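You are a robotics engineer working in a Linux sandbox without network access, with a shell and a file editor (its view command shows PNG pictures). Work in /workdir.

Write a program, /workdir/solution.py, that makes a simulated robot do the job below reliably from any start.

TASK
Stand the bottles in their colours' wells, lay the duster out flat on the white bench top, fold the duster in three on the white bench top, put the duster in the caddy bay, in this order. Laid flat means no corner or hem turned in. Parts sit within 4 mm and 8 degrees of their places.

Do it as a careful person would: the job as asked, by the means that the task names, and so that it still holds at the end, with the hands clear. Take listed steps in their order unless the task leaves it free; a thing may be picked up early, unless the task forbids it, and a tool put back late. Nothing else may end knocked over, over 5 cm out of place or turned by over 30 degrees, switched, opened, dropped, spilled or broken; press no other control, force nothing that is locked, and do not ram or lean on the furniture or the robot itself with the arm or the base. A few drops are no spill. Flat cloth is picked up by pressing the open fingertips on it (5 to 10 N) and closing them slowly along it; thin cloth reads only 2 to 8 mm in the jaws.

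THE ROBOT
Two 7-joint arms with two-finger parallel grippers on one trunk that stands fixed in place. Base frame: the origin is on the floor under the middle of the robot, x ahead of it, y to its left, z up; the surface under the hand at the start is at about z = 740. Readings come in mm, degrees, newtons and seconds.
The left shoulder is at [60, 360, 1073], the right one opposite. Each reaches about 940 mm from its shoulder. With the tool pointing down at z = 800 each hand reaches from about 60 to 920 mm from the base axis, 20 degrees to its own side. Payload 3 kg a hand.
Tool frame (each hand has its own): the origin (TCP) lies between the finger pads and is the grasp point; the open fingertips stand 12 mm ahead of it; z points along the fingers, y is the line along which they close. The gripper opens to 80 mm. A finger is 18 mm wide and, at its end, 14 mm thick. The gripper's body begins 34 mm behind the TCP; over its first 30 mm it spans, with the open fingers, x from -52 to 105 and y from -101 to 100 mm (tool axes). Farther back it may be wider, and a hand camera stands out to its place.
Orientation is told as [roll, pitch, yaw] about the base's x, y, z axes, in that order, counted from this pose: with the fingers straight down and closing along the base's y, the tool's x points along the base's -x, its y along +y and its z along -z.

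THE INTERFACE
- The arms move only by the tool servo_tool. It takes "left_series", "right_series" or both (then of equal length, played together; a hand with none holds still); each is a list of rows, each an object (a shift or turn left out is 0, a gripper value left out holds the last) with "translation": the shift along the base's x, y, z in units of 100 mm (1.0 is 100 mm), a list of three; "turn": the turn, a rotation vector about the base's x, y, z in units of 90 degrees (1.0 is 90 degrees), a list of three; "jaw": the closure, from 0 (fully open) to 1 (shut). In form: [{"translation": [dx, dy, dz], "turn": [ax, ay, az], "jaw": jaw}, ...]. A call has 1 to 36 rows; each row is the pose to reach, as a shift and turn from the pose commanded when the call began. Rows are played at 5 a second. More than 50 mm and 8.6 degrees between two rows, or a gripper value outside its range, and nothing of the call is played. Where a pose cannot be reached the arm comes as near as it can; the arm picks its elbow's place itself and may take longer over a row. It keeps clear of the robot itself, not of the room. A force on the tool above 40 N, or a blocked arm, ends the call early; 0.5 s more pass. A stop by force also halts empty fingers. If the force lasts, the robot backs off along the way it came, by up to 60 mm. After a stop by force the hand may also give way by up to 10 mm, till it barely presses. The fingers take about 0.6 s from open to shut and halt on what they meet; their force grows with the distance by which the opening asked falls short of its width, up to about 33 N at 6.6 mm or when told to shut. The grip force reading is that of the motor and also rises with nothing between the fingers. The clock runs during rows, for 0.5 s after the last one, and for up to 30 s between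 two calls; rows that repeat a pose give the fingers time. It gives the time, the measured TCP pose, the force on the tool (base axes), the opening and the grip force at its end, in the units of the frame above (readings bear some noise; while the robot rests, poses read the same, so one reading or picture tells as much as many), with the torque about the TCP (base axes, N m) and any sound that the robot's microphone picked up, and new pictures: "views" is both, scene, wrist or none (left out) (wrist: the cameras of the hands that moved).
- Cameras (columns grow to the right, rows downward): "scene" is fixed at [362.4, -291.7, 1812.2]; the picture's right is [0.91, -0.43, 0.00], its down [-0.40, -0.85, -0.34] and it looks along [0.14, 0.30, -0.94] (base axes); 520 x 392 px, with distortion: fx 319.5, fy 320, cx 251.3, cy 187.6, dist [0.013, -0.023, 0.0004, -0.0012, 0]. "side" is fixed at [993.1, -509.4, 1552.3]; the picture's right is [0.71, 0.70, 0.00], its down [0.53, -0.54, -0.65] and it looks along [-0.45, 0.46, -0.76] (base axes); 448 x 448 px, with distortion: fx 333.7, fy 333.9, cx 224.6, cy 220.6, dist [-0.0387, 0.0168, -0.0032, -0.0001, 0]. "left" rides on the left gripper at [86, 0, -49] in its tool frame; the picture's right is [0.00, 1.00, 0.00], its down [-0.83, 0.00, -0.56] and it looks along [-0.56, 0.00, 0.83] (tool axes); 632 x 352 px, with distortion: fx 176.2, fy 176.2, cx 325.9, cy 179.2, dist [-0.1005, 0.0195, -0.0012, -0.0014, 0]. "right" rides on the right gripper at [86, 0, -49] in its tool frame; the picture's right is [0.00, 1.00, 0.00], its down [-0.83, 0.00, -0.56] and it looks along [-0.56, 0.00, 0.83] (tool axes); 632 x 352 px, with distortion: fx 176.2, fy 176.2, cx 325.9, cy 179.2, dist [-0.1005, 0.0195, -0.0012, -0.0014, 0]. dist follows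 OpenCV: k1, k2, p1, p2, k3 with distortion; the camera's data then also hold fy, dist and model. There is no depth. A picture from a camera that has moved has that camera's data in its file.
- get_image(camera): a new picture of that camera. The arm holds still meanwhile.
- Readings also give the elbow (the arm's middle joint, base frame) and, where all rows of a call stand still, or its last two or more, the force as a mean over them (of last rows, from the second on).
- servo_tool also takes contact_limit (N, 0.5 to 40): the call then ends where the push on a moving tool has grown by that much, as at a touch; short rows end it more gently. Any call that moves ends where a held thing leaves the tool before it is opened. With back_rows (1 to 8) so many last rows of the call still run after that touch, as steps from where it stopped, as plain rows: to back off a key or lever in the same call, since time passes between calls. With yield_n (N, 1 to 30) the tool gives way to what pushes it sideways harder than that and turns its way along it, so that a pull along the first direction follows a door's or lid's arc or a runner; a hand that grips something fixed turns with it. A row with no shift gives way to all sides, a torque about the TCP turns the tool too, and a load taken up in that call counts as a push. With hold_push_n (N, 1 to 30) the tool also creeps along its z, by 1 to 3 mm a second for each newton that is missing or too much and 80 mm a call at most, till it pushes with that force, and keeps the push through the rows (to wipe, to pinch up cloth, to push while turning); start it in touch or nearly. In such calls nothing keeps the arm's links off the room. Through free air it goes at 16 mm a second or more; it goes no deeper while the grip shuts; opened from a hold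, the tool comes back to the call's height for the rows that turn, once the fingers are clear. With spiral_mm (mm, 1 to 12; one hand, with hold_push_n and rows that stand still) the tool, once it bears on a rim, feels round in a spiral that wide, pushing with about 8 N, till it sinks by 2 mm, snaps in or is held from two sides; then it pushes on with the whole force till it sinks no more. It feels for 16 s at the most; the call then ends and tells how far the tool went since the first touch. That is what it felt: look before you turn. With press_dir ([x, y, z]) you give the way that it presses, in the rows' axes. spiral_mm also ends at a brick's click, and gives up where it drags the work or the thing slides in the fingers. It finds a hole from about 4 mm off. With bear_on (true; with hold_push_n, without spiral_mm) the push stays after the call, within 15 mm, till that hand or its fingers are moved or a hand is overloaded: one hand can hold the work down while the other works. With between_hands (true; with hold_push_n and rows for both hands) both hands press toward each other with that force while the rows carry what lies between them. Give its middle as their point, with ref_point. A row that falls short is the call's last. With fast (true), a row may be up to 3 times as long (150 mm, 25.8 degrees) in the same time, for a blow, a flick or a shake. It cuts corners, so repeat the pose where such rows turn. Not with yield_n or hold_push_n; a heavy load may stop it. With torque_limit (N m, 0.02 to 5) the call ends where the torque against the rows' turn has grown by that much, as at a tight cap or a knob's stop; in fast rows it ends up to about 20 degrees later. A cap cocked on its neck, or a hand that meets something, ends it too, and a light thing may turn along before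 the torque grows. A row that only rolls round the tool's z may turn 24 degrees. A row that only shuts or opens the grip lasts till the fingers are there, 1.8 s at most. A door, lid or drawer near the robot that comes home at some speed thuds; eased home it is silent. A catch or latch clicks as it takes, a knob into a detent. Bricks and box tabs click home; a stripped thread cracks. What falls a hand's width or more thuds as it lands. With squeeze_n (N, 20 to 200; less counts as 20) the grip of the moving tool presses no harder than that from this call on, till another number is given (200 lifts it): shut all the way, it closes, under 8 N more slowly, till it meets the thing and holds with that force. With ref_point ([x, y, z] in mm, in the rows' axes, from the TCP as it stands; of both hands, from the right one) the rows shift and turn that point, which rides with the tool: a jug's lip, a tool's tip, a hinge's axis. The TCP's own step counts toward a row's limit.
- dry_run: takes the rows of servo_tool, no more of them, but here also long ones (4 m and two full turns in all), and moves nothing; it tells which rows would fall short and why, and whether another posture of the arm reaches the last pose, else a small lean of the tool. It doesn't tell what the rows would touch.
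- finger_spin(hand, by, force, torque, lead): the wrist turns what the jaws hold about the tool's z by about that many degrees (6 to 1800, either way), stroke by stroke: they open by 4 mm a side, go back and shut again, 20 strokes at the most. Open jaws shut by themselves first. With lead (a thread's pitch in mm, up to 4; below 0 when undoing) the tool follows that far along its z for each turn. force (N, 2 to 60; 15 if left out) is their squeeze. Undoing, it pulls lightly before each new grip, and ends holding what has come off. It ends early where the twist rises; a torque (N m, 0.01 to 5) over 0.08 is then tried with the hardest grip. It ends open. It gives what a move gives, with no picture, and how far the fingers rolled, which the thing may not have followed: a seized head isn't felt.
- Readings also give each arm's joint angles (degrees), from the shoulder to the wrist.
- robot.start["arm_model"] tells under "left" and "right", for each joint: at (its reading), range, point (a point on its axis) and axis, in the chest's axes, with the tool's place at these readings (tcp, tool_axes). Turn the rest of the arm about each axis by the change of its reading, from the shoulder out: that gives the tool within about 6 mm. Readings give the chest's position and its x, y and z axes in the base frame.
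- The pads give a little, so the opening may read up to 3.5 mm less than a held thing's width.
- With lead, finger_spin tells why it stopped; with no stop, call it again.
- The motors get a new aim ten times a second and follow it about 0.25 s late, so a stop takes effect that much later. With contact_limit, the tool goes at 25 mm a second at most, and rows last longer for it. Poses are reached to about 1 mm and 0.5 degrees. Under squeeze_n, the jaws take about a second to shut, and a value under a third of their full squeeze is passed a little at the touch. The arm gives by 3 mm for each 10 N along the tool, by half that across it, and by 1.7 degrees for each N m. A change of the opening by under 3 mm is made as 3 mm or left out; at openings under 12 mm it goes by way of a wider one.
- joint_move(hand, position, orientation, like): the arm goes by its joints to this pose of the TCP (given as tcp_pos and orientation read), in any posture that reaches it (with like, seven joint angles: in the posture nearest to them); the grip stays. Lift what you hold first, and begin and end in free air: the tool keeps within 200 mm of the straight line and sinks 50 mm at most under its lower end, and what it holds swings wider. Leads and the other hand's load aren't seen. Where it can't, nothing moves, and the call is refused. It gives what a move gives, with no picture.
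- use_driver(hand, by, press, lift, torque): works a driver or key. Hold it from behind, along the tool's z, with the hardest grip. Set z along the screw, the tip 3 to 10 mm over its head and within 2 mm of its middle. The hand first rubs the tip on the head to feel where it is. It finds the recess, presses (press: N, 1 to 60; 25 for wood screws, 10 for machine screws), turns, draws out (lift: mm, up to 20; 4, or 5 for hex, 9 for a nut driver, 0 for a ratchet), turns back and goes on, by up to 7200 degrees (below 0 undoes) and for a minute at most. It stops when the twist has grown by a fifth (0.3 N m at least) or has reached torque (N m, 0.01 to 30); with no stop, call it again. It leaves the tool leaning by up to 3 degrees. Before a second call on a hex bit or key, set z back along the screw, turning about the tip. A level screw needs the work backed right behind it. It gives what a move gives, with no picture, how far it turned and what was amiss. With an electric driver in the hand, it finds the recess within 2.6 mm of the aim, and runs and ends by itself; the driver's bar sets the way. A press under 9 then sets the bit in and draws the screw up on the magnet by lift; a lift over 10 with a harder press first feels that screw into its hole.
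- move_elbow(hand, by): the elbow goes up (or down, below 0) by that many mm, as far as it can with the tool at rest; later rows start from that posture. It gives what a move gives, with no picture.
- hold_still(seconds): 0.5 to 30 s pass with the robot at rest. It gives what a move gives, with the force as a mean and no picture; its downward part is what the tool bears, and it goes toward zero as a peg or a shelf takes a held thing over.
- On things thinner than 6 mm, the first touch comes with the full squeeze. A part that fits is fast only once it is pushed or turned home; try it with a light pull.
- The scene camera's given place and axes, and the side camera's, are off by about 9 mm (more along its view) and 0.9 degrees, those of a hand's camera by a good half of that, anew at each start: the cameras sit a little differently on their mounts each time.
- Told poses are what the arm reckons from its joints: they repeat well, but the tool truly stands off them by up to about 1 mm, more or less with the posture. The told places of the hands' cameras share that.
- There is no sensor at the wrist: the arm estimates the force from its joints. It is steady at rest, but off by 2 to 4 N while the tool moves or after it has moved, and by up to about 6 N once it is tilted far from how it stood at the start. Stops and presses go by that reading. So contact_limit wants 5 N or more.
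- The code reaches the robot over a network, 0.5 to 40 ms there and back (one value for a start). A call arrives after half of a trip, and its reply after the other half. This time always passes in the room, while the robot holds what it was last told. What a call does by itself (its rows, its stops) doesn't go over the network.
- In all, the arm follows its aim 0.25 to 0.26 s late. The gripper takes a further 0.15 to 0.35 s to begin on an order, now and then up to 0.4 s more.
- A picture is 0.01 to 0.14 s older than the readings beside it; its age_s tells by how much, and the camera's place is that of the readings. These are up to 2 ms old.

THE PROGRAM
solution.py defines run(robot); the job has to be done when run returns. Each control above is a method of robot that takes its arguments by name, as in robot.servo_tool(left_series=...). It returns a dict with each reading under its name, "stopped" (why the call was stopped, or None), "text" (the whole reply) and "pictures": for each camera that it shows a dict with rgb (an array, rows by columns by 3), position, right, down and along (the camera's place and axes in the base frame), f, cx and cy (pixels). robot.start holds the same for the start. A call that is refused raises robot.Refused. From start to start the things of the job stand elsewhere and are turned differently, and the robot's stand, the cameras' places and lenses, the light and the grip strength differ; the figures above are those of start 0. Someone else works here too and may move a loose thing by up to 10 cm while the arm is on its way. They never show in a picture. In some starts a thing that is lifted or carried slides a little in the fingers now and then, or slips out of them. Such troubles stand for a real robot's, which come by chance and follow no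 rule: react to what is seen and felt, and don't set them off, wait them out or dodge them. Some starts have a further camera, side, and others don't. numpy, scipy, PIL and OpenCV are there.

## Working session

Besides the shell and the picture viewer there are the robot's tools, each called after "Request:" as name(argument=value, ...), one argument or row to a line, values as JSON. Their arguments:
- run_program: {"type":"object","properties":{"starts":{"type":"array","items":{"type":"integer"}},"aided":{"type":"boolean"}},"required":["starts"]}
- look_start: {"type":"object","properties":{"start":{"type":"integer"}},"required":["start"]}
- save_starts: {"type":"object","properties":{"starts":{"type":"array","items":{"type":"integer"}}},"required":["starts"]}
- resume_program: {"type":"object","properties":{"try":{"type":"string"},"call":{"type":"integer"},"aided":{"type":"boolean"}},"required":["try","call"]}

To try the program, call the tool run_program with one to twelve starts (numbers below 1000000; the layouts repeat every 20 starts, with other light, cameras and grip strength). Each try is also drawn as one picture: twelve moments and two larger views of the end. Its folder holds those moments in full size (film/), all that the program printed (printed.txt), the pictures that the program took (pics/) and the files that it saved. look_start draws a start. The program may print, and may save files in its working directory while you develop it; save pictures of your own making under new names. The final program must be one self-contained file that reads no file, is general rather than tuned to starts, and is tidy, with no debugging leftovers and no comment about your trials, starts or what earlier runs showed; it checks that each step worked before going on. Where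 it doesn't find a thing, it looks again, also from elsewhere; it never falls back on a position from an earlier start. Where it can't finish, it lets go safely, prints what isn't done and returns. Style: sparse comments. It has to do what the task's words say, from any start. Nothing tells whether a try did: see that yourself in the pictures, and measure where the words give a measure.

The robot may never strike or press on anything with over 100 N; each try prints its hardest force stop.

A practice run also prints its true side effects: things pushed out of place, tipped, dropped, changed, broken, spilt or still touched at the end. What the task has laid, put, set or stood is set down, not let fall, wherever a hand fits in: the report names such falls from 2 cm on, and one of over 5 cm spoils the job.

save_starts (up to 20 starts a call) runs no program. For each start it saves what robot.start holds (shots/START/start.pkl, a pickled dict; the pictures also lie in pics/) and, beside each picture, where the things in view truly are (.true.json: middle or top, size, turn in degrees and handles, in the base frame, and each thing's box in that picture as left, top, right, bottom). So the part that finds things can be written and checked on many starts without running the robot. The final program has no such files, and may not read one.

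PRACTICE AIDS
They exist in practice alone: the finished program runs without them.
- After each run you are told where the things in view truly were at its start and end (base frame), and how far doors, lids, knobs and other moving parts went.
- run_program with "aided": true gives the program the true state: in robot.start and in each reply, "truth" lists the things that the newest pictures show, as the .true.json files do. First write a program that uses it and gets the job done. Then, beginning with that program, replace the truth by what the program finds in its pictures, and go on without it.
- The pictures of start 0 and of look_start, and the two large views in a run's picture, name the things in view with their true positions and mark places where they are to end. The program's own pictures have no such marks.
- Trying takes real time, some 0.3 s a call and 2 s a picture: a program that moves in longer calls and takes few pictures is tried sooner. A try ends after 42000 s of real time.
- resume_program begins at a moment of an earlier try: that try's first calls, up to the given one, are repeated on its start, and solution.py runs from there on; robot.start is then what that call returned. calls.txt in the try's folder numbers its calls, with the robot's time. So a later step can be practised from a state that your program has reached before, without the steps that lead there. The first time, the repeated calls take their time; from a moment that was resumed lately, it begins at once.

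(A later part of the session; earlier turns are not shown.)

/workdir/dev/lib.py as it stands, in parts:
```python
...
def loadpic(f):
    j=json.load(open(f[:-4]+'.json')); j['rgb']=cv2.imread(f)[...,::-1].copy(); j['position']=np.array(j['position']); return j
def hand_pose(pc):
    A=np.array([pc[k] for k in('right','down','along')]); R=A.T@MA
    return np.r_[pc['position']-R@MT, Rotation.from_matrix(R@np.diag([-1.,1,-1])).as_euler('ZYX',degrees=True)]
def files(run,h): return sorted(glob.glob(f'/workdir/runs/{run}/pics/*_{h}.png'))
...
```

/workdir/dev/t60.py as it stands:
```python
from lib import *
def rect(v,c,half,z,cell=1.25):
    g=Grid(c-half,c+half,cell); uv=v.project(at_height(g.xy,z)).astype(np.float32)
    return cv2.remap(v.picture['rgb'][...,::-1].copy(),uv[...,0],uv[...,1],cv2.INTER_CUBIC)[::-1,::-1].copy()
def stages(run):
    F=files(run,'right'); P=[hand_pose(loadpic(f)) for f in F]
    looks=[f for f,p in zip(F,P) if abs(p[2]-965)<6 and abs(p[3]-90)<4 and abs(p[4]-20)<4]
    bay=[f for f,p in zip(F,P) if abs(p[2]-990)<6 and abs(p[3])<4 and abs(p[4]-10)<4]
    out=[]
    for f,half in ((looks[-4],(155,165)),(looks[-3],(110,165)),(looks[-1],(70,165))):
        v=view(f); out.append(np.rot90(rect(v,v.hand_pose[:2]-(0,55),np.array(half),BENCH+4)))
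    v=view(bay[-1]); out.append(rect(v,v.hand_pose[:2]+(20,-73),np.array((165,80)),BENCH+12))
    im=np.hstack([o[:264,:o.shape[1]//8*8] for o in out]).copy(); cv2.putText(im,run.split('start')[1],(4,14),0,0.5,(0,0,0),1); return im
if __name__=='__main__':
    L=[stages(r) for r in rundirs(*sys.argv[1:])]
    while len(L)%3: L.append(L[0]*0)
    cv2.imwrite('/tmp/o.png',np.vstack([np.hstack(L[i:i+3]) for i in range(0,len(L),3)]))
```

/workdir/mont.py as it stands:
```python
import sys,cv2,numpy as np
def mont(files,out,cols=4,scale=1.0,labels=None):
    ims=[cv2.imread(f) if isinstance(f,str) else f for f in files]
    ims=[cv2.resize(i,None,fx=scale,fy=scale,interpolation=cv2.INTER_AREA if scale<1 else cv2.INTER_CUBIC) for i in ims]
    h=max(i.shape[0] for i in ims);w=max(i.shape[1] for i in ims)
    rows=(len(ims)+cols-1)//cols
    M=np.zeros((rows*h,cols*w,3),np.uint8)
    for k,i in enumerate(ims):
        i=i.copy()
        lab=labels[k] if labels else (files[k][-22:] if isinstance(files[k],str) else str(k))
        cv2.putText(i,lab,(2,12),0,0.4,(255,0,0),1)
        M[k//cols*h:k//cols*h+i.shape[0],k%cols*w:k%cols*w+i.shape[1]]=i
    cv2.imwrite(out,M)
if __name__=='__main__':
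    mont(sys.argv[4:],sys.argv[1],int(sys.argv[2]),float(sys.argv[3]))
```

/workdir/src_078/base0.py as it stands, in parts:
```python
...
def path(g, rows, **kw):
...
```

```bash
cd /workdir/dev; python - <<'EOF'
from lib import *
run='078_start265'
F=sorted(files(run,'left')+files(run,'right'))
for f in F:
    p=hand_pose(loadpic(f))
    if p[2]<1050: print(os.path.basename(f)[:5],*p.round().astype(int),end=' | ')
EOF
python t60.py 78 260 261 262 263 264 266 267 268 269 270 271
```

```text
000_l 592 310 1047 0 0 0 | 000_r 564 -210 1007 0 0 0 | 007_r 576 -384 928 75 10 0 | 009_r 574 -463 928 -75 10 0 | 011_r 625 -425 928 0 25 0 | 015_l 736 196 929 0 0 0 | 017_l 736 194 871 0 0 0 | 020_l 636 32 886 0 0 0 | 029_r 636 33 928 0 0 0 | 031_r 636 32 870 0 0 0 | 034_r 612 -184 885 0 0 0 | 035_r 613 -339 951 0 0 0 | 042_r 613 -424 938 0 0 0 | 045_l 552 379 928 0 0 0 | 048_l 553 376 870 0 0 0 | 050_l 637 33 887 0 0 0 | 059_r 638 32 928 0 0 0 | 062_r 637 31 871 0 0 0 | 064_r 459 -185 886 0 0 0 | 066_r 459 -339 951 0 0 0 | 097_r 453 -410 929 -66 5 0 | 098_r 485 -483 927 -66 5 0 | 119_r 470 -447 929 -88 5 0 | 120_r 473 -527 927 -88 5 0 | 141_l 846 178 929 0 -12 0 | 143_l 845 174 871 0 -12 0 | 146_l 644 24 885 0 -12 0 | 154_r 645 24 928 0 0 0 | 156_r 645 25 871 0 0 0 | 158_r 688 -181 887 0 0 0 | 160_r 690 -337 951 0 0 0 | 165_r 689 -425 938 0 0 0 | 168_l 820 311 928 0 0 0 | 171_l 819 306 871 0 0 0 | 173_l 636 32 887 0 0 0 | 180_r 635 31 927 0 0 0 | 183_r 635 32 870 0 0 0 | 185_r 535 -185 886 0 0 0 | 186_r 535 -340 951 0 0 0 | 192_r 536 -423 938 0 0 0 | 
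```

View /workdir/runs/078_start265/film.png

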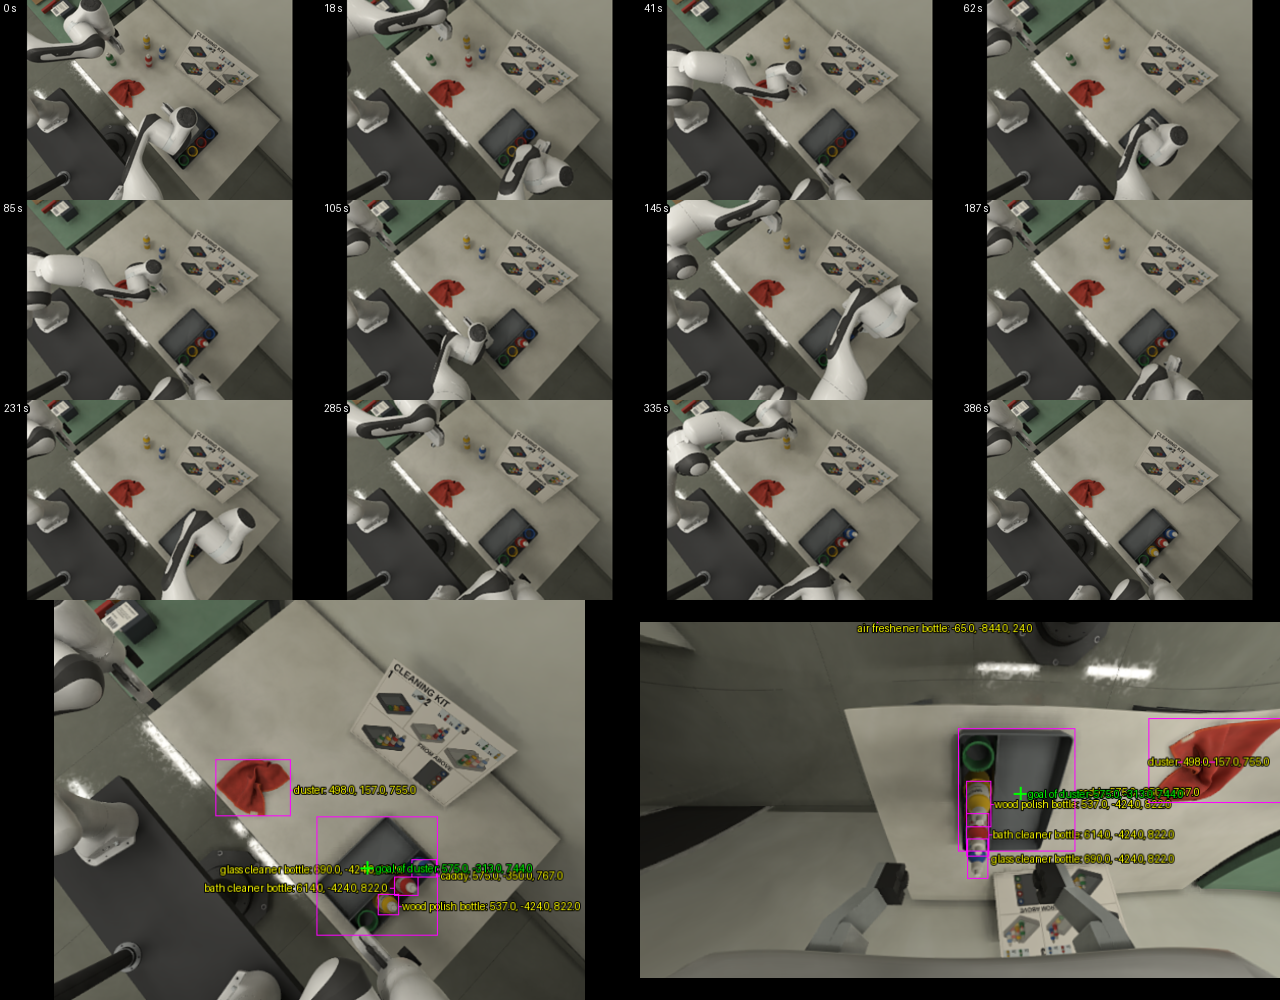

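View /tmp/o.png

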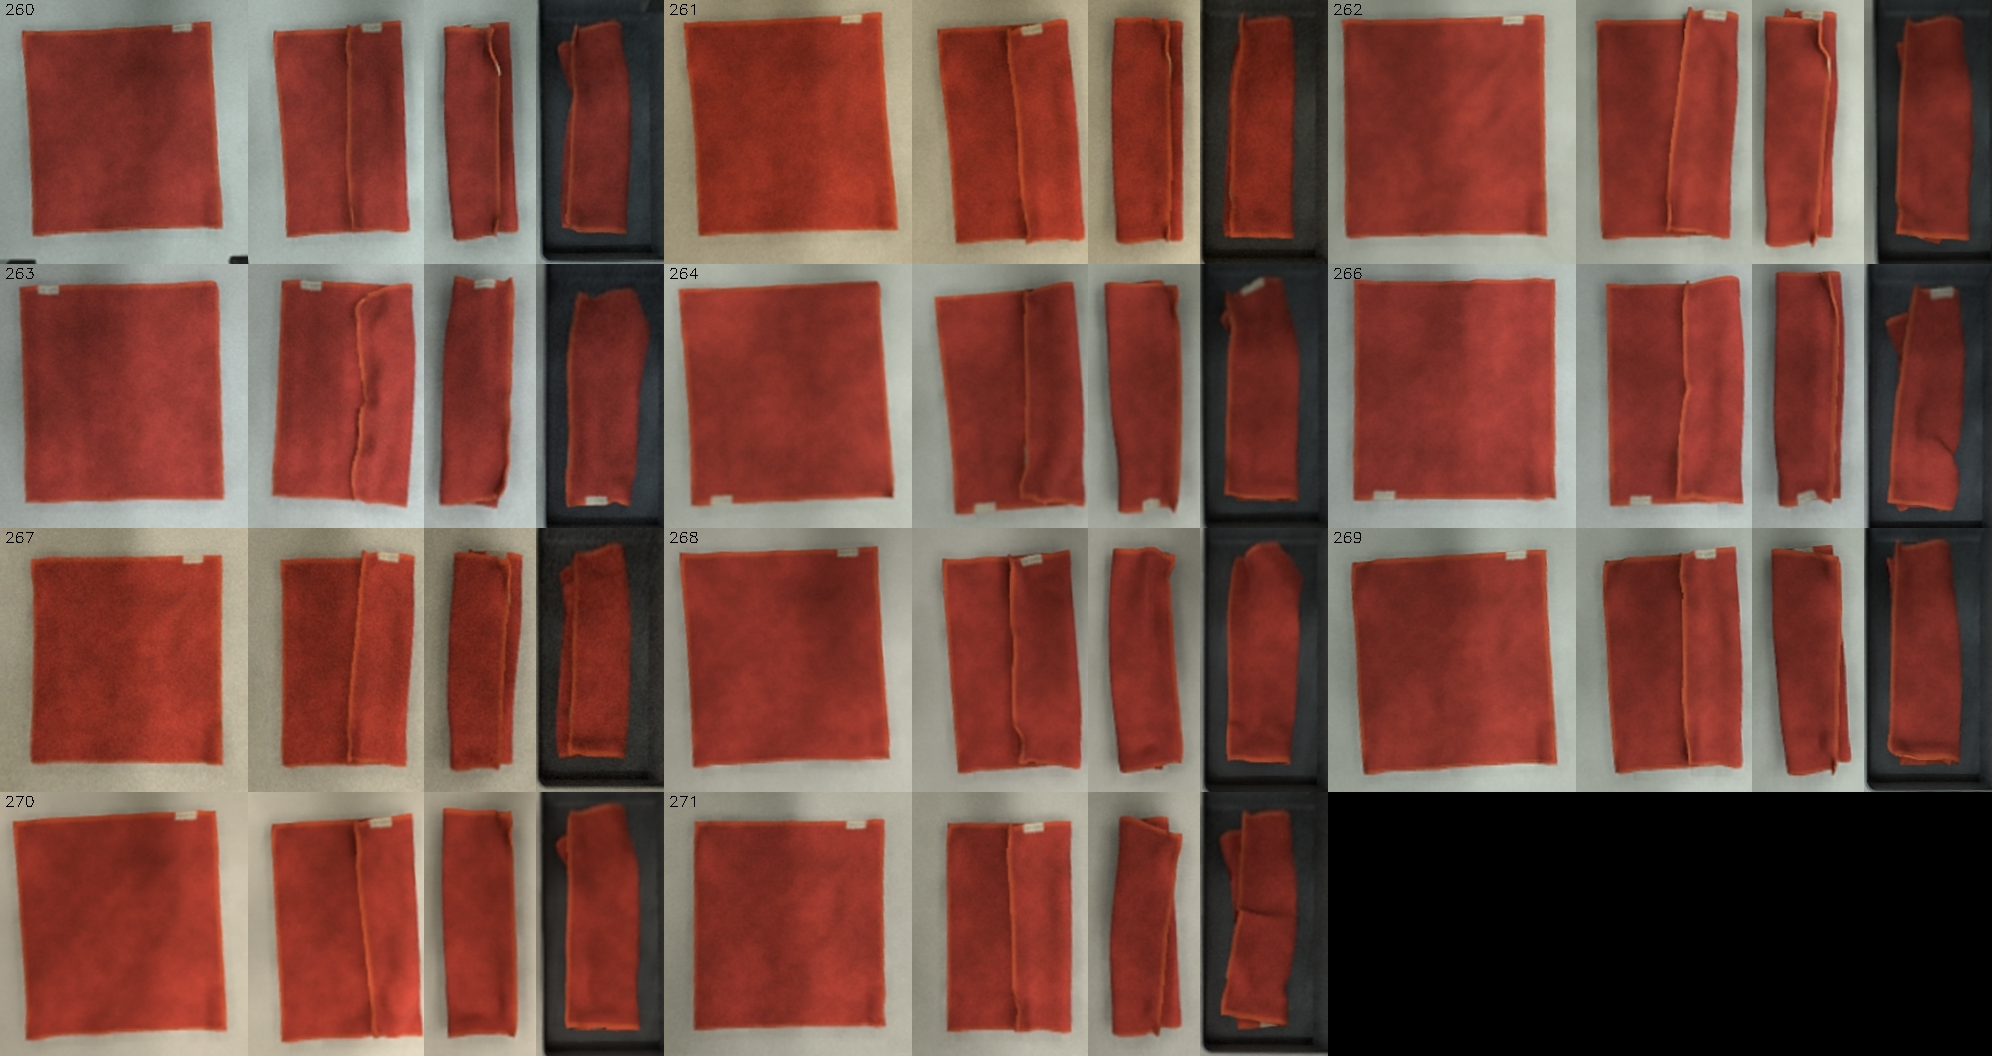

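```bash
cd /workdir; sed -n 48,62p runs/078_start265/calls.txt | tr '\n' ';'; echo; for s in 263 264 266 268 271; do echo $s; python - <<EOF
import re
L=[l.split() for l in open('runs/078_start$s/calls.txt')]
t=[float(l[1]) for l in L]
print([ (L[i][0],round(t[i]-t[i-1],1)) for i in range(len(L)-62,len(L)) if t[i]-t[i-1]>6.5])
EOF
done; grep -h -B3 "left the tool" runs/07[25]_*/log.txt | grep -E "^ *#" | awk '{print $1,$2,$3,$4,$5,$6,$7}' | tr -d '[]' | tr '\n' ';' | cut -c1-2500; cd dev; python - <<'EOF'
from lib import *
F=[f for f in files('078_start265','right') if os.path.basename(f)[:3] in('066','097','098')]
cv2.imwrite('/tmp/o.png',np.hstack([cv2.imread(f) for f in F]))
EOF
```

```text
48 101.2 s servo_tool;49 102.6 s servo_tool;50 105.4 s servo_tool;51 108.2 s servo_tool;52 109.6 s servo_tool;53 110.7 s servo_tool;54 111.7 s servo_tool;55 113.5 s servo_tool;56 114.8 s servo_tool;57 115.9 s servo_tool;58 116.6 s servo_tool;59 117.9 s servo_tool;60 120.3 s servo_tool;61 122.0 s servo_tool;62 123.9 s servo_tool;
263
[('258', 7.7), ('259', 7.6), ('260', 7.1)]
264
[('275', 7.9), ('276', 7.7), ('278', 7.1)]
266
[('263', 7.7), ('264', 7.7), ('266', 7.2)]
268
[('254', 7.7), ('255', 7.7), ('256', 7.2)]
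271
[('225', 7.7), ('226', 7.5), ('227', 7.2)]
#97 t=189.4 r10  360.2 -220.6 951.10.;#242 t=549.1 l2 615.9 -28. 765.1-175. 0.;#243 t=554.6 l24  300.3 205.2 1019.9-90.;#244 t=557.2 l10  299.6 219. 1020.7-90.;#120 t=246.7 l6 449.9 139.7 755.5-96. 0.;#121 t=248.4 l6 449.7 139.8 755.4-96. 0.;#122 t=253.9 l1 450. 139.6 755.6-96. 0.;#123 t=255.0 l2 449.3 140.3 762.8-96. -0.;#188 t=428.2 l6  647.5 -103.4 761.3-180.;#189 t=429.9 l6  648.3 -104. 754.7-180.;#190 t=435.4 l1  648.6 -104.7 755.1-180.;#191 t=436.6 l2  647.4 -103.2 761.2-180.;#75 t=165.4 r10  585.7 -389.3 950.7;#88 t=181.4 r10  385.5 -181.5 951.1;#78 t=155.6 r10  463.5 -376.3 951.1;#108 t=231.5 r10  423.3 -151.8 820.5-1.;#109 t=234.7 r13  424.1 -152.2 763.6-0.;#110 t=236.0 r1  424.1 -152. 763.7-0.;#111 t=239.4 r14  406.7 -151.7 837.;#248 t=632.8 r9 484.8 -79.8 761.818. 0.;#249 t=634.5 r6 486.1 -79.9 757.218. -0.;#250 t=640.0 r1 486.2 -79.8 757.618. -0.;#251 t=641.0 r2 485.4 -80.2 766.218. 0.;#27 t=62.9 r12 516.2 -41.1 886.90. 0.;#69 t=149.6 r10  564.8 -275.9 951.8-0.;#170 t=366.9 r10  485.6 -290.4 951.;#26 t=58.7 r13  478.8 -116.1 886.90.;#65 t=141.9 r10  564.1 -387.2 950.9;#106 t=221.5 r10  409.1 -389. 951.2-0.;#140 t=289.4 l6 533.2 -0.3 755. 173.;#141 t=291.1 l6 533.1 -0.2 754.9173. 0.;#142 t=296.7 l1 533. -0.1 755.1173. -0.;#143 t=297.7 l2 532.5 0.2 763.5173. -0.;#185 t=461.7 l6 340.5 104.7 762. -84.;#186 t=463.4 l6 340.2 104.8 755.4-84. -0.;#187 t=469.0 l1 340.3 104.6 755.8-84. -0.;#188 t=470.0 l2 339.9 105.3 765.1-84. -0.;
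```

View /tmp/o.png

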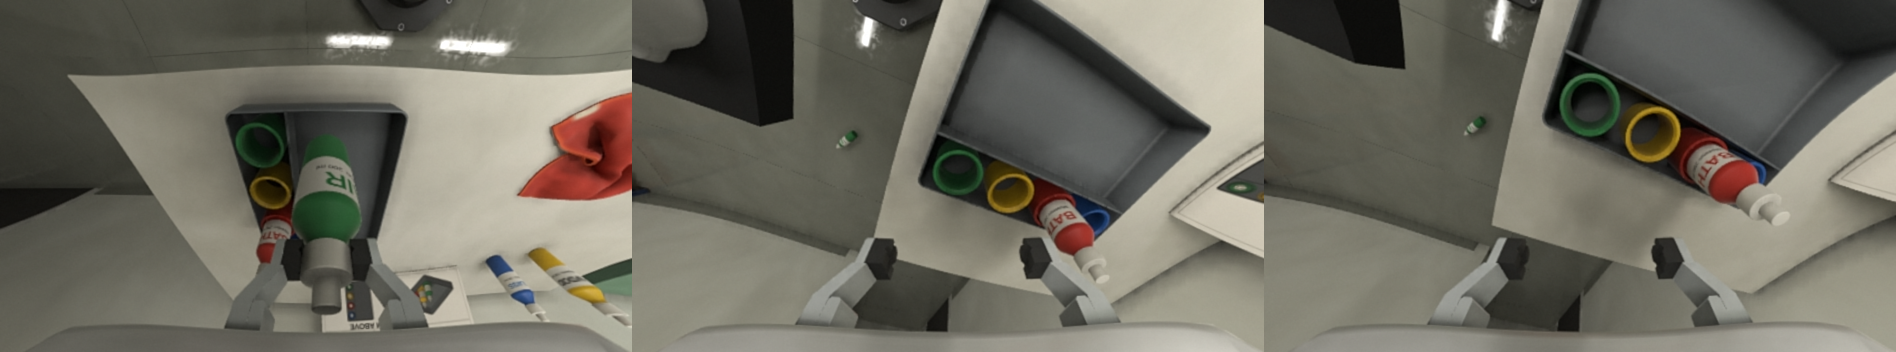

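```bash
cd /workdir; ls; wc -l src/*.py; diff -r src src_078 && echo same
```

```text
bl.sh
build.sh
crop.py
dev
geo0.py
lg.sh
mont.py
pics
runs
shots
show.py
solution.py
solution_052.py
solution_069.py
solution_078.py
src
src_033
src_035
src_045
src_049
src_052
src_069
src_078
start0
v
   199 src/a_motion.py
   428 src/b_vision.py
   156 src/base0.py
   126 src/c_cloth.py
   137 src/d_bench.py
    97 src/debug.py
   381 src/e_bottles.py
    13 src/exp.py
   388 src/f_duster.py
    12 src/run_all.py
    10 src/run_bottles.py
    57 src/run_drop.py
    22 src/run_fold.py
    29 src/run_s.py
    16 src/run_t.py
    17 src/run_turn.py
    20 src/run_w.py
    55 src/run_x.py
    19 src/z_run.py
  2182 total
same
```

```bash
cd /workdir; cat src/f_duster.py
```

```text
class DusterWork:
    """Lays the duster out by two corners, folds its near and far thirds in, and lays the strip in the bay."""

    # A pinch's way in a fold: run, rise, share of a longer flap's extra way, lean and slack in the hem.
    # It opens at the third point, where the flap slants steeply and its slack hem can spring open.
    FOLD = ((22, 46, 0, 0, 10), (60, 59, 0.5, 20, 14), (103, 48, 1, 42, 4), (143, 52, 1, 42, 4), (143, 78, 1, 0, 4))

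    def __init__(self, arms, bench):
        self.arms, self.bench = arms, bench
        self.near = self.duster = self.span = self.depth = None

    def run(self):
        self.near = WORKSPACE.xy[self.bench.cloth].mean(0) if self.bench.cloth.any() else self.spot()
        for again in range(8):
            self.lay_flat(overturn=again > 0)
            with contextlib.suppress(Retry):
                for thirds in (3, 2, 1):
                    self.advance(thirds)
                return
        raise Failed('the duster did not stay folded')

    def advance(self, thirds):
        """Makes the next fold or stows the strip; tries again for as long as a miss leaves the duster as it was."""
        for missed in range(4):
            try:
                if thirds == 1:
                    self.stow(missed)
                    return
                self.fold(3 - thirds, missed)
            except Retry:
                self.let_go()
            self.look()
            if self.folded_to(thirds - 1, (1 if thirds == 3 else -1, 0)):
                return
            if self.thirds() != thirds:
                break
        raise Retry

    def thirds(self):
        """How many thirds of its depth the duster covers; None if it is no such oblong."""
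        duster = self.duster
        for thirds, filled in ((1, 0.8), (2, 0.87), (3, 0.92)):
            width, length = sorted((self.span, thirds * self.depth / 3))
            if (-15 < duster.width - width < 30 and -14 < duster.length - length < 40
                    and duster.area > filled * duster.length * duster.width):
                return thirds
        return None

    def folded_to(self, thirds, direction):
        return self.thirds() == thirds and self.duster.flap(direction) > 0.2 * self.depth

    def spot(self):
        """The middle of the place where the duster is laid out, with room round it for the hands."""
        bench, xy, free = self.bench, WORKSPACE.xy, self.bench.obstacles(70)
        rooms = [xy[..., 0] - bench.edge - 150, bench.caddy.distance(xy) - 260]
        rooms += [WORKSPACE.read(free, xy + (185, y)) for y in (-150, -50, 50, 150)]
        rooms += [np.linalg.norm(xy + (-117, y) - SHOULDER[hand], axis=-1) - 280 for hand, y in zip(HANDS, (115, -115))]
        cost = np.linalg.norm(xy - (480, 0), axis=-1) - 20 * np.minimum(np.min(rooms, 0), 25)
        return xy.reshape(-1, 2)[cost.argmin()]

    def look(self):
        arms, bench = self.arms, self.bench
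        for shift in (0, 0, 60, -50, 0):
            hand, side = ('right', 1) if np.linalg.norm(self.near - SHOULDER['right']) < 700 else ('left', -1)
            arms.ready(hand)
            over = pose(self.near + (0, 55 * side), 965, 90 * side, 20)
            views = bench.look({hand: [arms.raised(hand, max(arms.pose(hand)[2], HOVER_Z)), over]}, opening=80)
            if arms.pose(hand)[2] < HOVER_Z - 10:
                arms.park(hand)
                continue
            try:
                self.duster = Duster(views, self.near, bench.caddy)
            except Retry:
                bench.survey(shift)
                self.near = WORKSPACE.xy[bench.cloth].mean(0) if bench.cloth.any() else self.near
                continue
            off, self.near = np.linalg.norm(self.duster.middle - self.near), self.duster.middle
            if off < 35:
                return self.duster
        raise Failed('the duster was not found')

    def grips(self, a, b, bite):
        """The ways to take a side by both ends: for each hand its corner, the way along the side and its pose."""
        duster = self.duster
        for ends in sorted(itertools.permutations(((a, 1), (b, -1))), key=lambda e: duster.outline[e[1][0]] @ (0.07, 1)):
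            holds = [duster.hold(index, way, bite) for index, way in ends]
            places = [pose(xy, BENCH + 14, wrist_yaw(hand, yaw)) for hand, (xy, yaw) in zip(HANDS, holds)]
            apart = (places[0] - places[1])[:2]
            if np.linalg.norm(apart) > 125 and apart[1] > -40 and all(map(self.has_room, places)):
                yield {hand: (*end, place) for hand, end, place in zip(HANDS, ends, places)}

    def has_room(self, place):
        bench = self.bench
        return place[0] > bench.edge + 25 and bench.caddy.distance(under_hand(place)).min() > 10 and bench.off_leaflet(place)

    def can_take(self, grips, onward):
        return self.arms.reaches({hand: [place + 140 * UP, place, *onward[hand]] for hand, (_, _, place) in grips.items()})

    def take(self, grips, bite):
        ways = {hand: [place + 140 * UP, place + 70 * UP] for hand, (_, _, place) in grips.items()}
        places = {}
        for view, (hand, (index, way, place)) in zip(self.bench.look(ways, opening=bite.opening), grips.items()):
            close = Duster([view], place[:2], self.bench.caddy)
            gaps = np.linalg.norm(close.outline - self.duster.outline[index], axis=1)
            if gaps.min() > 22:
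                raise Retry
            xy = next((close.hold(corner, way, bite)[0] for corner in close.corners if gaps[corner] < 8), place)
            places[hand] = pose(xy, *place[2:])
        self.pinch(places)
        return places

    def press(self, places, push):
        arms = self.arms
        if not arms.move({hand: [place + 45 * UP, place + 8 * UP] for hand, place in places.items()}, step=(30, 8)):
            raise Retry
        arms.bear_down(places, push)

    def pinch(self, places):
        self.press(places, 8)
        self.arms.stay(places, opening=0, squeeze_n=40)
        self.carry({hand: self.arms.pose(hand) + 12 * UP for hand in places}, step=6)

    def carry(self, ways, **options):
        if not self.arms.move(ways, **options) or not all(map(self.holds, ways)):
            raise Retry

    def holds(self, hand):
        return 1.2 < self.arms.width(hand) < 25

    def release(self, hands, opening=40, rise=60):
        self.arms.stay(hands, opening=opening)
        self.arms.move({hand: self.arms.pose(hand) + rise * UP for hand in hands}, step=12)

    def let_go(self):
        """Lays down what is still held, over the bench, and takes the hands off it and apart."""
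        arms = self.arms
        held = {hand: arms.pose(hand) for hand in HANDS if self.holds(hand)}
        if held:
            middle, shift = np.mean(list(held.values()), 0), np.zeros(2)
            if middle[2] > BENCH + 120:
                off = self.spot() - middle[:2]
                shift = off + (90 * np.sign(off[0]), -np.clip(off[1], -130, 130))
            arms.move({hand: [p + pose((0, shift[1]), 0), pose(p[:2] + shift, min(p[2], BENCH + 30), p[3])]
                       for hand, p in held.items()}, step=15)
        if low := [hand for hand in HANDS if hand in held or arms.pose(hand)[2] < BENCH + 120]:
            self.release(low)
        if arms.pose('left')[1] - arms.pose('right')[1] < 140:
            arms.move({hand: arms.pose(hand) + pose((0, y), 30) for hand, y in zip(HANDS, (70, -70))}, step=20)

    def abreast(self, span, sense, *points):
        return {hand: [pose(self.spot() + (sense * x, side * span / 2), BENCH + z, -90 * side) for x, z in points]
                for hand, side in zip(HANDS, (1, -1))}

    def hoist(self, places, sense, top):
        """Ways that lift a held side and turn it crosswise with the hands at a steady distance."""
        start = np.array([places[hand] for hand in HANDS]) + 50 * UP
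        side = (start[0] - start[1])[:2]
        span, askew = np.linalg.norm(side) - 3, heading(-across(side))
        goal = np.concatenate(list(self.abreast(span, sense, top).values()))
        rows = [start]
        for turned, moved in ((0.35, 0.1), (0.7, 0.4), (1, 1)):
            row = start + turned * (goal - start)
            middle = (start + moved * (goal - start)).mean(0)[:2]
            row[:, :2] = middle + np.outer((1, -1), span / 2 * toward(90 + (1 - turned) * askew))
            rows.append(row)
        return dict(zip(HANDS, np.swapaxes(rows, 0, 1)))

    def spread(self, a, b, bite, overturn):
        """Lifts the duster by the ends of one side, draws that taut and trails it down; tells whether it could."""
        arms, top = self.arms, (-180, 280)

        def apart():
            return np.linalg.norm((arms.pose('left') - arms.pose('right'))[:3])

        for grips in self.grips(a, b, bite):
            sense = grips['left' if overturn else 'right'][1]
            if self.can_take(grips, self.hoist({hand: grip[2] for hand, grip in grips.items()}, sense, top)):
                break
        else:
            return False
        places = self.take(grips, bite)
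        self.near = self.spot()
        self.carry(self.hoist(places, sense, top), step=(20, 25, 25, 25), rest=2)
        taut = not arms.move(self.abreast(DUSTER_LENGTH - 32, sense, top), step=1.5, contact_limit=5)
        self.carry(self.abreast(apart() - 5 * taut, sense, top, (65, 55), (105, 32)), step=(5, 18, 12))
        self.release(HANDS, PINCH)
        return True

    def drag(self, ends, bite):
        """Draws the duster by one of these corners toward where that would lie when laid out; tells whether it could."""
        arms, duster, spot = self.arms, self.duster, self.spot()
        for index, way in sorted(ends, key=lambda end: duster.outline[end[0]] @ (duster.middle - spot - (60, 0))):
            xy, yaw = duster.hold(index, way, bite)
            outward = unit(xy - duster.middle)
            target = spot + np.clip(170 * outward, -115, 115)
            for hand in nearest_hands(xy):
                arms.park(OTHER[hand])
                for turn in sorted((wrist_yaw(hand, yaw), wrist_yaw(hand, yaw + 180)), key=abs):
                    place, goal = pose(xy, BENCH + 14, turn), pose(target, BENCH + 30, turn)
                    if self.has_room(place) and arms.reaches({hand: [place + 140 * UP, place, goal]}):
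                        arms.move({hand: place + 140 * UP}, opening=bite.opening)
                        self.pinch({hand: place})
                        self.carry({hand: goal}, step=15)
                        self.release([hand], PINCH)
                        self.near = target - 110 * outward
                        return True
        return False

    def hang_out(self, missed):
        """Lifts the duster near a corner, also out of the bay, lets it hang and trails it down in the open."""
        arms, bench, duster, spot = self.arms, self.bench, self.duster, self.spot()
        caddy, xy = bench.caddy, duster.grid.xy
        room = np.min([ndimage.distance_transform_edt(duster.mask), xy[..., 0] - bench.edge - 25,
                       np.maximum(caddy.in_bay(xy) - 35, caddy.distance(xy) - 45),
                       np.linalg.norm(xy - SHOULDER['right'], axis=-1) - 285], 0)
        score = 20 * np.minimum(room, 20 + 4 * missed) - np.linalg.norm(xy - duster.likeliest_corner(), axis=-1)
        xy = xy.reshape(-1, 2)[np.where(duster.mask, score, -np.inf).argmax()]
        hand = nearest_hands(xy)[0]
        place = pose(xy, bench.floor(xy) + 19, (0, 90, 45, -45)[missed] * np.sign(MIDDLE_YAW[hand]))
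        if not self.has_room(place):
            place[3] = heading(-caddy.axes[1])
        arms.park(OTHER[hand])
        arms.move({hand: place + 200 * UP}, opening=40 + 10 * missed)
        self.pinch({hand: place})
        self.near = spot
        way = [pose(spot + (0, y), BENCH + z) for y, z in ((-130, 360), (-130, 310), (150, 35))]
        self.carry({hand: [place + 340 * UP, *way]}, step=20)
        self.release([hand], PINCH)

    def smooth(self):
        """Strokes each diagonal out to its length; then each hand wipes over its corner while the other holds."""
        arms = self.arms
        tips = np.array([self.duster.corner(index, skip=15)[0] for index in self.duster.corners])
        for pair in sorted((tips[::2], tips[1::2]), key=lambda pair: -np.linalg.norm(pair[0] - pair[1])):
            ends = pair[np.argsort(-pair[:, 1])]
            lacking = np.hypot(DUSTER_LENGTH, DUSTER_WIDTH) - np.linalg.norm(ends[0] - ends[1])
            stroke = min(lacking / 2 + 3, 25)
            outward = {hand: pose(unit(a - b), 0) for hand, a, b in zip(HANDS, ends, ends[::-1])}
            places = {hand: pose(tip, BENCH + 14, wrist_yaw(hand, heading(-outward[hand]))) - 45 * outward[hand]
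                      for hand, tip in zip(HANDS, ends)}
            for hand, place in places.items():
                if not self.bench.off_leaflet(place + (stroke + 55) * outward[hand]):
                    place[3] = 0
            arms.move({hand: place + 90 * UP for hand, place in places.items()}, opening=0)
            self.press(places, 4)
            if stroke > 2:
                arms.move({hand: arms.pose(hand) + stroke * outward[hand] for hand in HANDS}, step=2, hold_push_n=4)
            for hand in HANDS:
                wipe = ((0, 4), (55, 4), (55, 30), (0, 30), (0, 6), (0, 0))
                arms.move({hand: [arms.pose(hand) + run * outward[hand] + rise * UP for run, rise in wipe]},
                          step=(2, 5, 15, 30, 12, 2))
            arms.move({hand: arms.pose(hand) + 90 * UP for hand in HANDS}, step=15)

    def in_place(self):
        duster = self.duster
        return (len(duster.corners) == 4 and duster.openness() > 0.6 and np.abs(duster.long_axis).min() < 0.3
                and np.abs(duster.middle - self.spot()).max() < 70 and duster.outline[:, 0].min() > self.bench.edge + 10
                and self.bench.caddy.distance(duster.outline).min() > 108)

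    def turn_crosswise(self, bite):
        """Spreads the duster anew by its left or right side; tells whether it could."""
        outline = self.duster.outline
        return any(self.spread(a, b, bite, overturn) for overturn in (False, True)
                   for _, a, b in self.duster.sides() if abs(unit(outline[b] - outline[a])[0]) > 0.9)

    def lay_flat(self, overturn):
        """Spreads and smooths the duster till it lies flat; with overturn, on its other face."""
        smoothed = doubted = turned = missed = plain = stuck = openness = 0
        dragged = False
        for _ in range(40):
            duster = self.look()
            stuck = stuck + 1 if abs(duster.openness() - openness) < 0.04 and (openness < 0.7 or missed) else 0
            creased, openness = sum(map(len, duster.creases())), duster.openness()
            try:
                if self.in_place() and openness > (0.93 if creased else 0.85):
                    crosswise = abs(duster.long_axis[1]) > 0.7
                    turned += not crosswise
                    if not crosswise and turned <= 3 and self.turn_crosswise(Bite(15, 3 * turned, PINCH)):
                        smoothed = 0
                        continue
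                    open_enough = openness > (np.inf, 0.985, 0.97, 0.94)[smoothed]
                    flat = open_enough and creased <= 40 * doubted and (smoothed == 3 or not duster.blunt_corners())
                    if flat:
                        self.span, self.depth = (DUSTER_LENGTH, DUSTER_WIDTH)[::1 if crosswise else -1]
                        if all(self.plan_fold(stage, Bite(15, 3, PINCH)) for stage in (0, 1)):
                            return
                    elif smoothed < (1 if creased else 3):
                        smoothed += 1
                        self.smooth()
                        continue
                    doubted += open_enough and not flat
                inset = (8 if openness < 0.8 else 3) + 3 * (missed % 4)
                bite = Bite(max(15, 2 * inset), inset, PINCH + 6 * (missed % 4))
                smoothed, sides = 0, duster.sides()[missed // 2:]
                for score, a, b in sides[:6] * (stuck < 4):
                    over = overturn or duster.turned_under(a, b) or plain > 2 or stuck > missed
                    if (dragged or self.in_place() or score > sides[0][0] - 0.3) and self.spread(a, b, bite, over):
                        dragged, overturn, plain = False, False, 0 if over else plain + 1
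                        break
                else:
                    dragged = not dragged and stuck < 4 and any(
                        self.drag(((a, 1), (b, -1)), bite) for _, a, b in sides[:3])
                    if not dragged:
                        self.hang_out(missed % 4)
                        openness = 0
                missed = 0
            except Retry:
                missed += 1
                self.let_go()
        raise Failed('the duster could not be laid flat')

    def plan_fold(self, stage, bite):
        """The grips for the first or second fold, and each hand's way counted from its grip; or None."""
        duster, sense = self.duster, 1 - 2 * stage
        a, b = (duster.corners[(duster.outline[duster.corners] @ (sense, side * sense)).argmin()] for side in (-1, 1))
        along = unit(duster.outline[b] - duster.outline[a])
        extra = 0.48 * (self.depth - DUSTER_WIDTH) + 16 * stage
        for grips in self.grips(a, b, bite):
            ways = {hand: np.array([
                pose((run + share * extra) * across(along) + way * slack * along, rise + share * extra / 2, 0, 0, -way * lean)
                for run, rise, share, lean, slack in self.FOLD]) for hand, (_, way, _) in grips.items()}
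            if self.can_take(grips, {hand: grips[hand][2] + way for hand, way in ways.items()}):
                return grips, ways
        return None

    def fold(self, stage, missed):
        arms, bite = self.arms, Bite(15 + 4 * missed, 3, PINCH)
        if not (plan := self.plan_fold(stage, bite)):
            raise Retry
        grips, ways = plan
        places = self.take(grips, bite)
        self.carry({hand: places[hand] + way[:3] for hand, way in ways.items()}, step=9)
        arms.stay(HANDS, opening=50)
        arms.move({hand: places[hand] + way[3:] for hand, way in ways.items()}, step=8)
        self.near = self.near + unit(ways['left'][-1, :2]) * self.depth / 6

    def stow(self, missed):
        arms, caddy, hand = self.arms, self.bench.caddy, 'right'
        self.bench.look_into_caddy()
        duster = self.look()
        if caddy.distance(duster.outline).min() < 35:
            raise Retry
        along = duster.long_axis * np.sign(duster.long_axis[1])
        place = pose(duster.middle - (self.span / 2 - 14 - 4 * missed) * along, BENCH + 19, heading(along) - 90)
        views = self.bench.look({hand: [place + 140 * UP, place + 70 * UP]}, opening=50)
        if duster.differs(Duster(views, place[:2], caddy, BENCH + 5), place[:2]) > 0.17:
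            raise Retry
        self.pinch({hand: place})
        yaw, start, end = heading(-caddy.axes[1]), 52 + self.span / 4, 38 - self.span / 2
        # Close to its shoulder the arm needs the wrist leaning outward.
        lean = np.clip((np.linalg.norm(caddy.place((end, BAY_ROW)) - SHOULDER[hand]) - 303) / 3.6, -13, 0)
        way = [pose(caddy.place((x, BAY_ROW + 6)), BENCH + z, yaw, 0, roll)
               for x, z, roll in ((start, 330, 0), (start, self.span + 6, 0), (end + 28, 60, lean), (end, 32, lean))]
        self.carry({hand: [pose(duster.middle, BENCH + 330, place[3]), way[0]]}, step=(15, 10), rest=12)
        self.near = caddy.place((0, BAY_ROW))
        self.carry({hand: way[1:]}, step=12)
        self.release([hand], rise=22)
        self.release([hand], 72, rise=38)
        # An arcing pat lays down the top layer's corner at the end that was held.
        pat = [pose(caddy.place((end + x, BAY_ROW + y)), CADDY_FLOOR + z, yaw, 0, lean)
               for x, y, z in ((11, -6, 52), (-3, 20, 47), (-10, 32, 34), (-11, 33, 20))]
        arms.stay([hand], opening=0)
        if self.holds(hand):
            raise Retry
        arms.move({hand: pat}, step=4, contact_limit=10, rest=1)
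        self.release([hand], 0)
        self.centre()

    def centre(self):
        """Slides the folded duster to the middle of the bay under the fingertips."""
        arms, caddy, hand, first = self.arms, self.bench.caddy, 'right', None
        for nudges in itertools.count():
            duster = self.duster = Duster(self.bench.look_into_caddy(), self.near, caddy, CADDY_FLOOR + 10)
            if not self.folded_to(1, caddy.axes[1]) or caddy.in_bay(duster.outline).min() < -8:
                raise Retry
            x, y = caddy.local(duster.grid.xy[duster.mask]).T
            middle = caddy.place((np.percentile(x, (1, 99)).mean(), y.mean()))
            first, shift = first or duster, caddy.place((1.2, BAY_ROW + 0.6)) - middle
            turn = (heading(caddy.axes[0]) - heading(duster.long_axis) + 90) % 180 - 90
            if nudges == 4 or duster.width > first.width + 5 or (np.linalg.norm(shift) < 1.6 and abs(turn) < 4):
                return
            place = pose(duster.middle, CADDY_FLOOR + 21.5 - nudges / 2, heading(-caddy.axes[1]) - turn / 2, -10)
            arms.move({hand: [place + 200 * UP, place + 30 * UP]}, opening=80)
            arms.move({hand: place}, step=4, contact_limit=8)
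            arms.move({hand: arms.pose(hand) + pose(shift, 0, turn)}, step=2, turn=1.5, rest=1)
            arms.move({hand: arms.pose(hand) + 60 * UP}, step=12)
```

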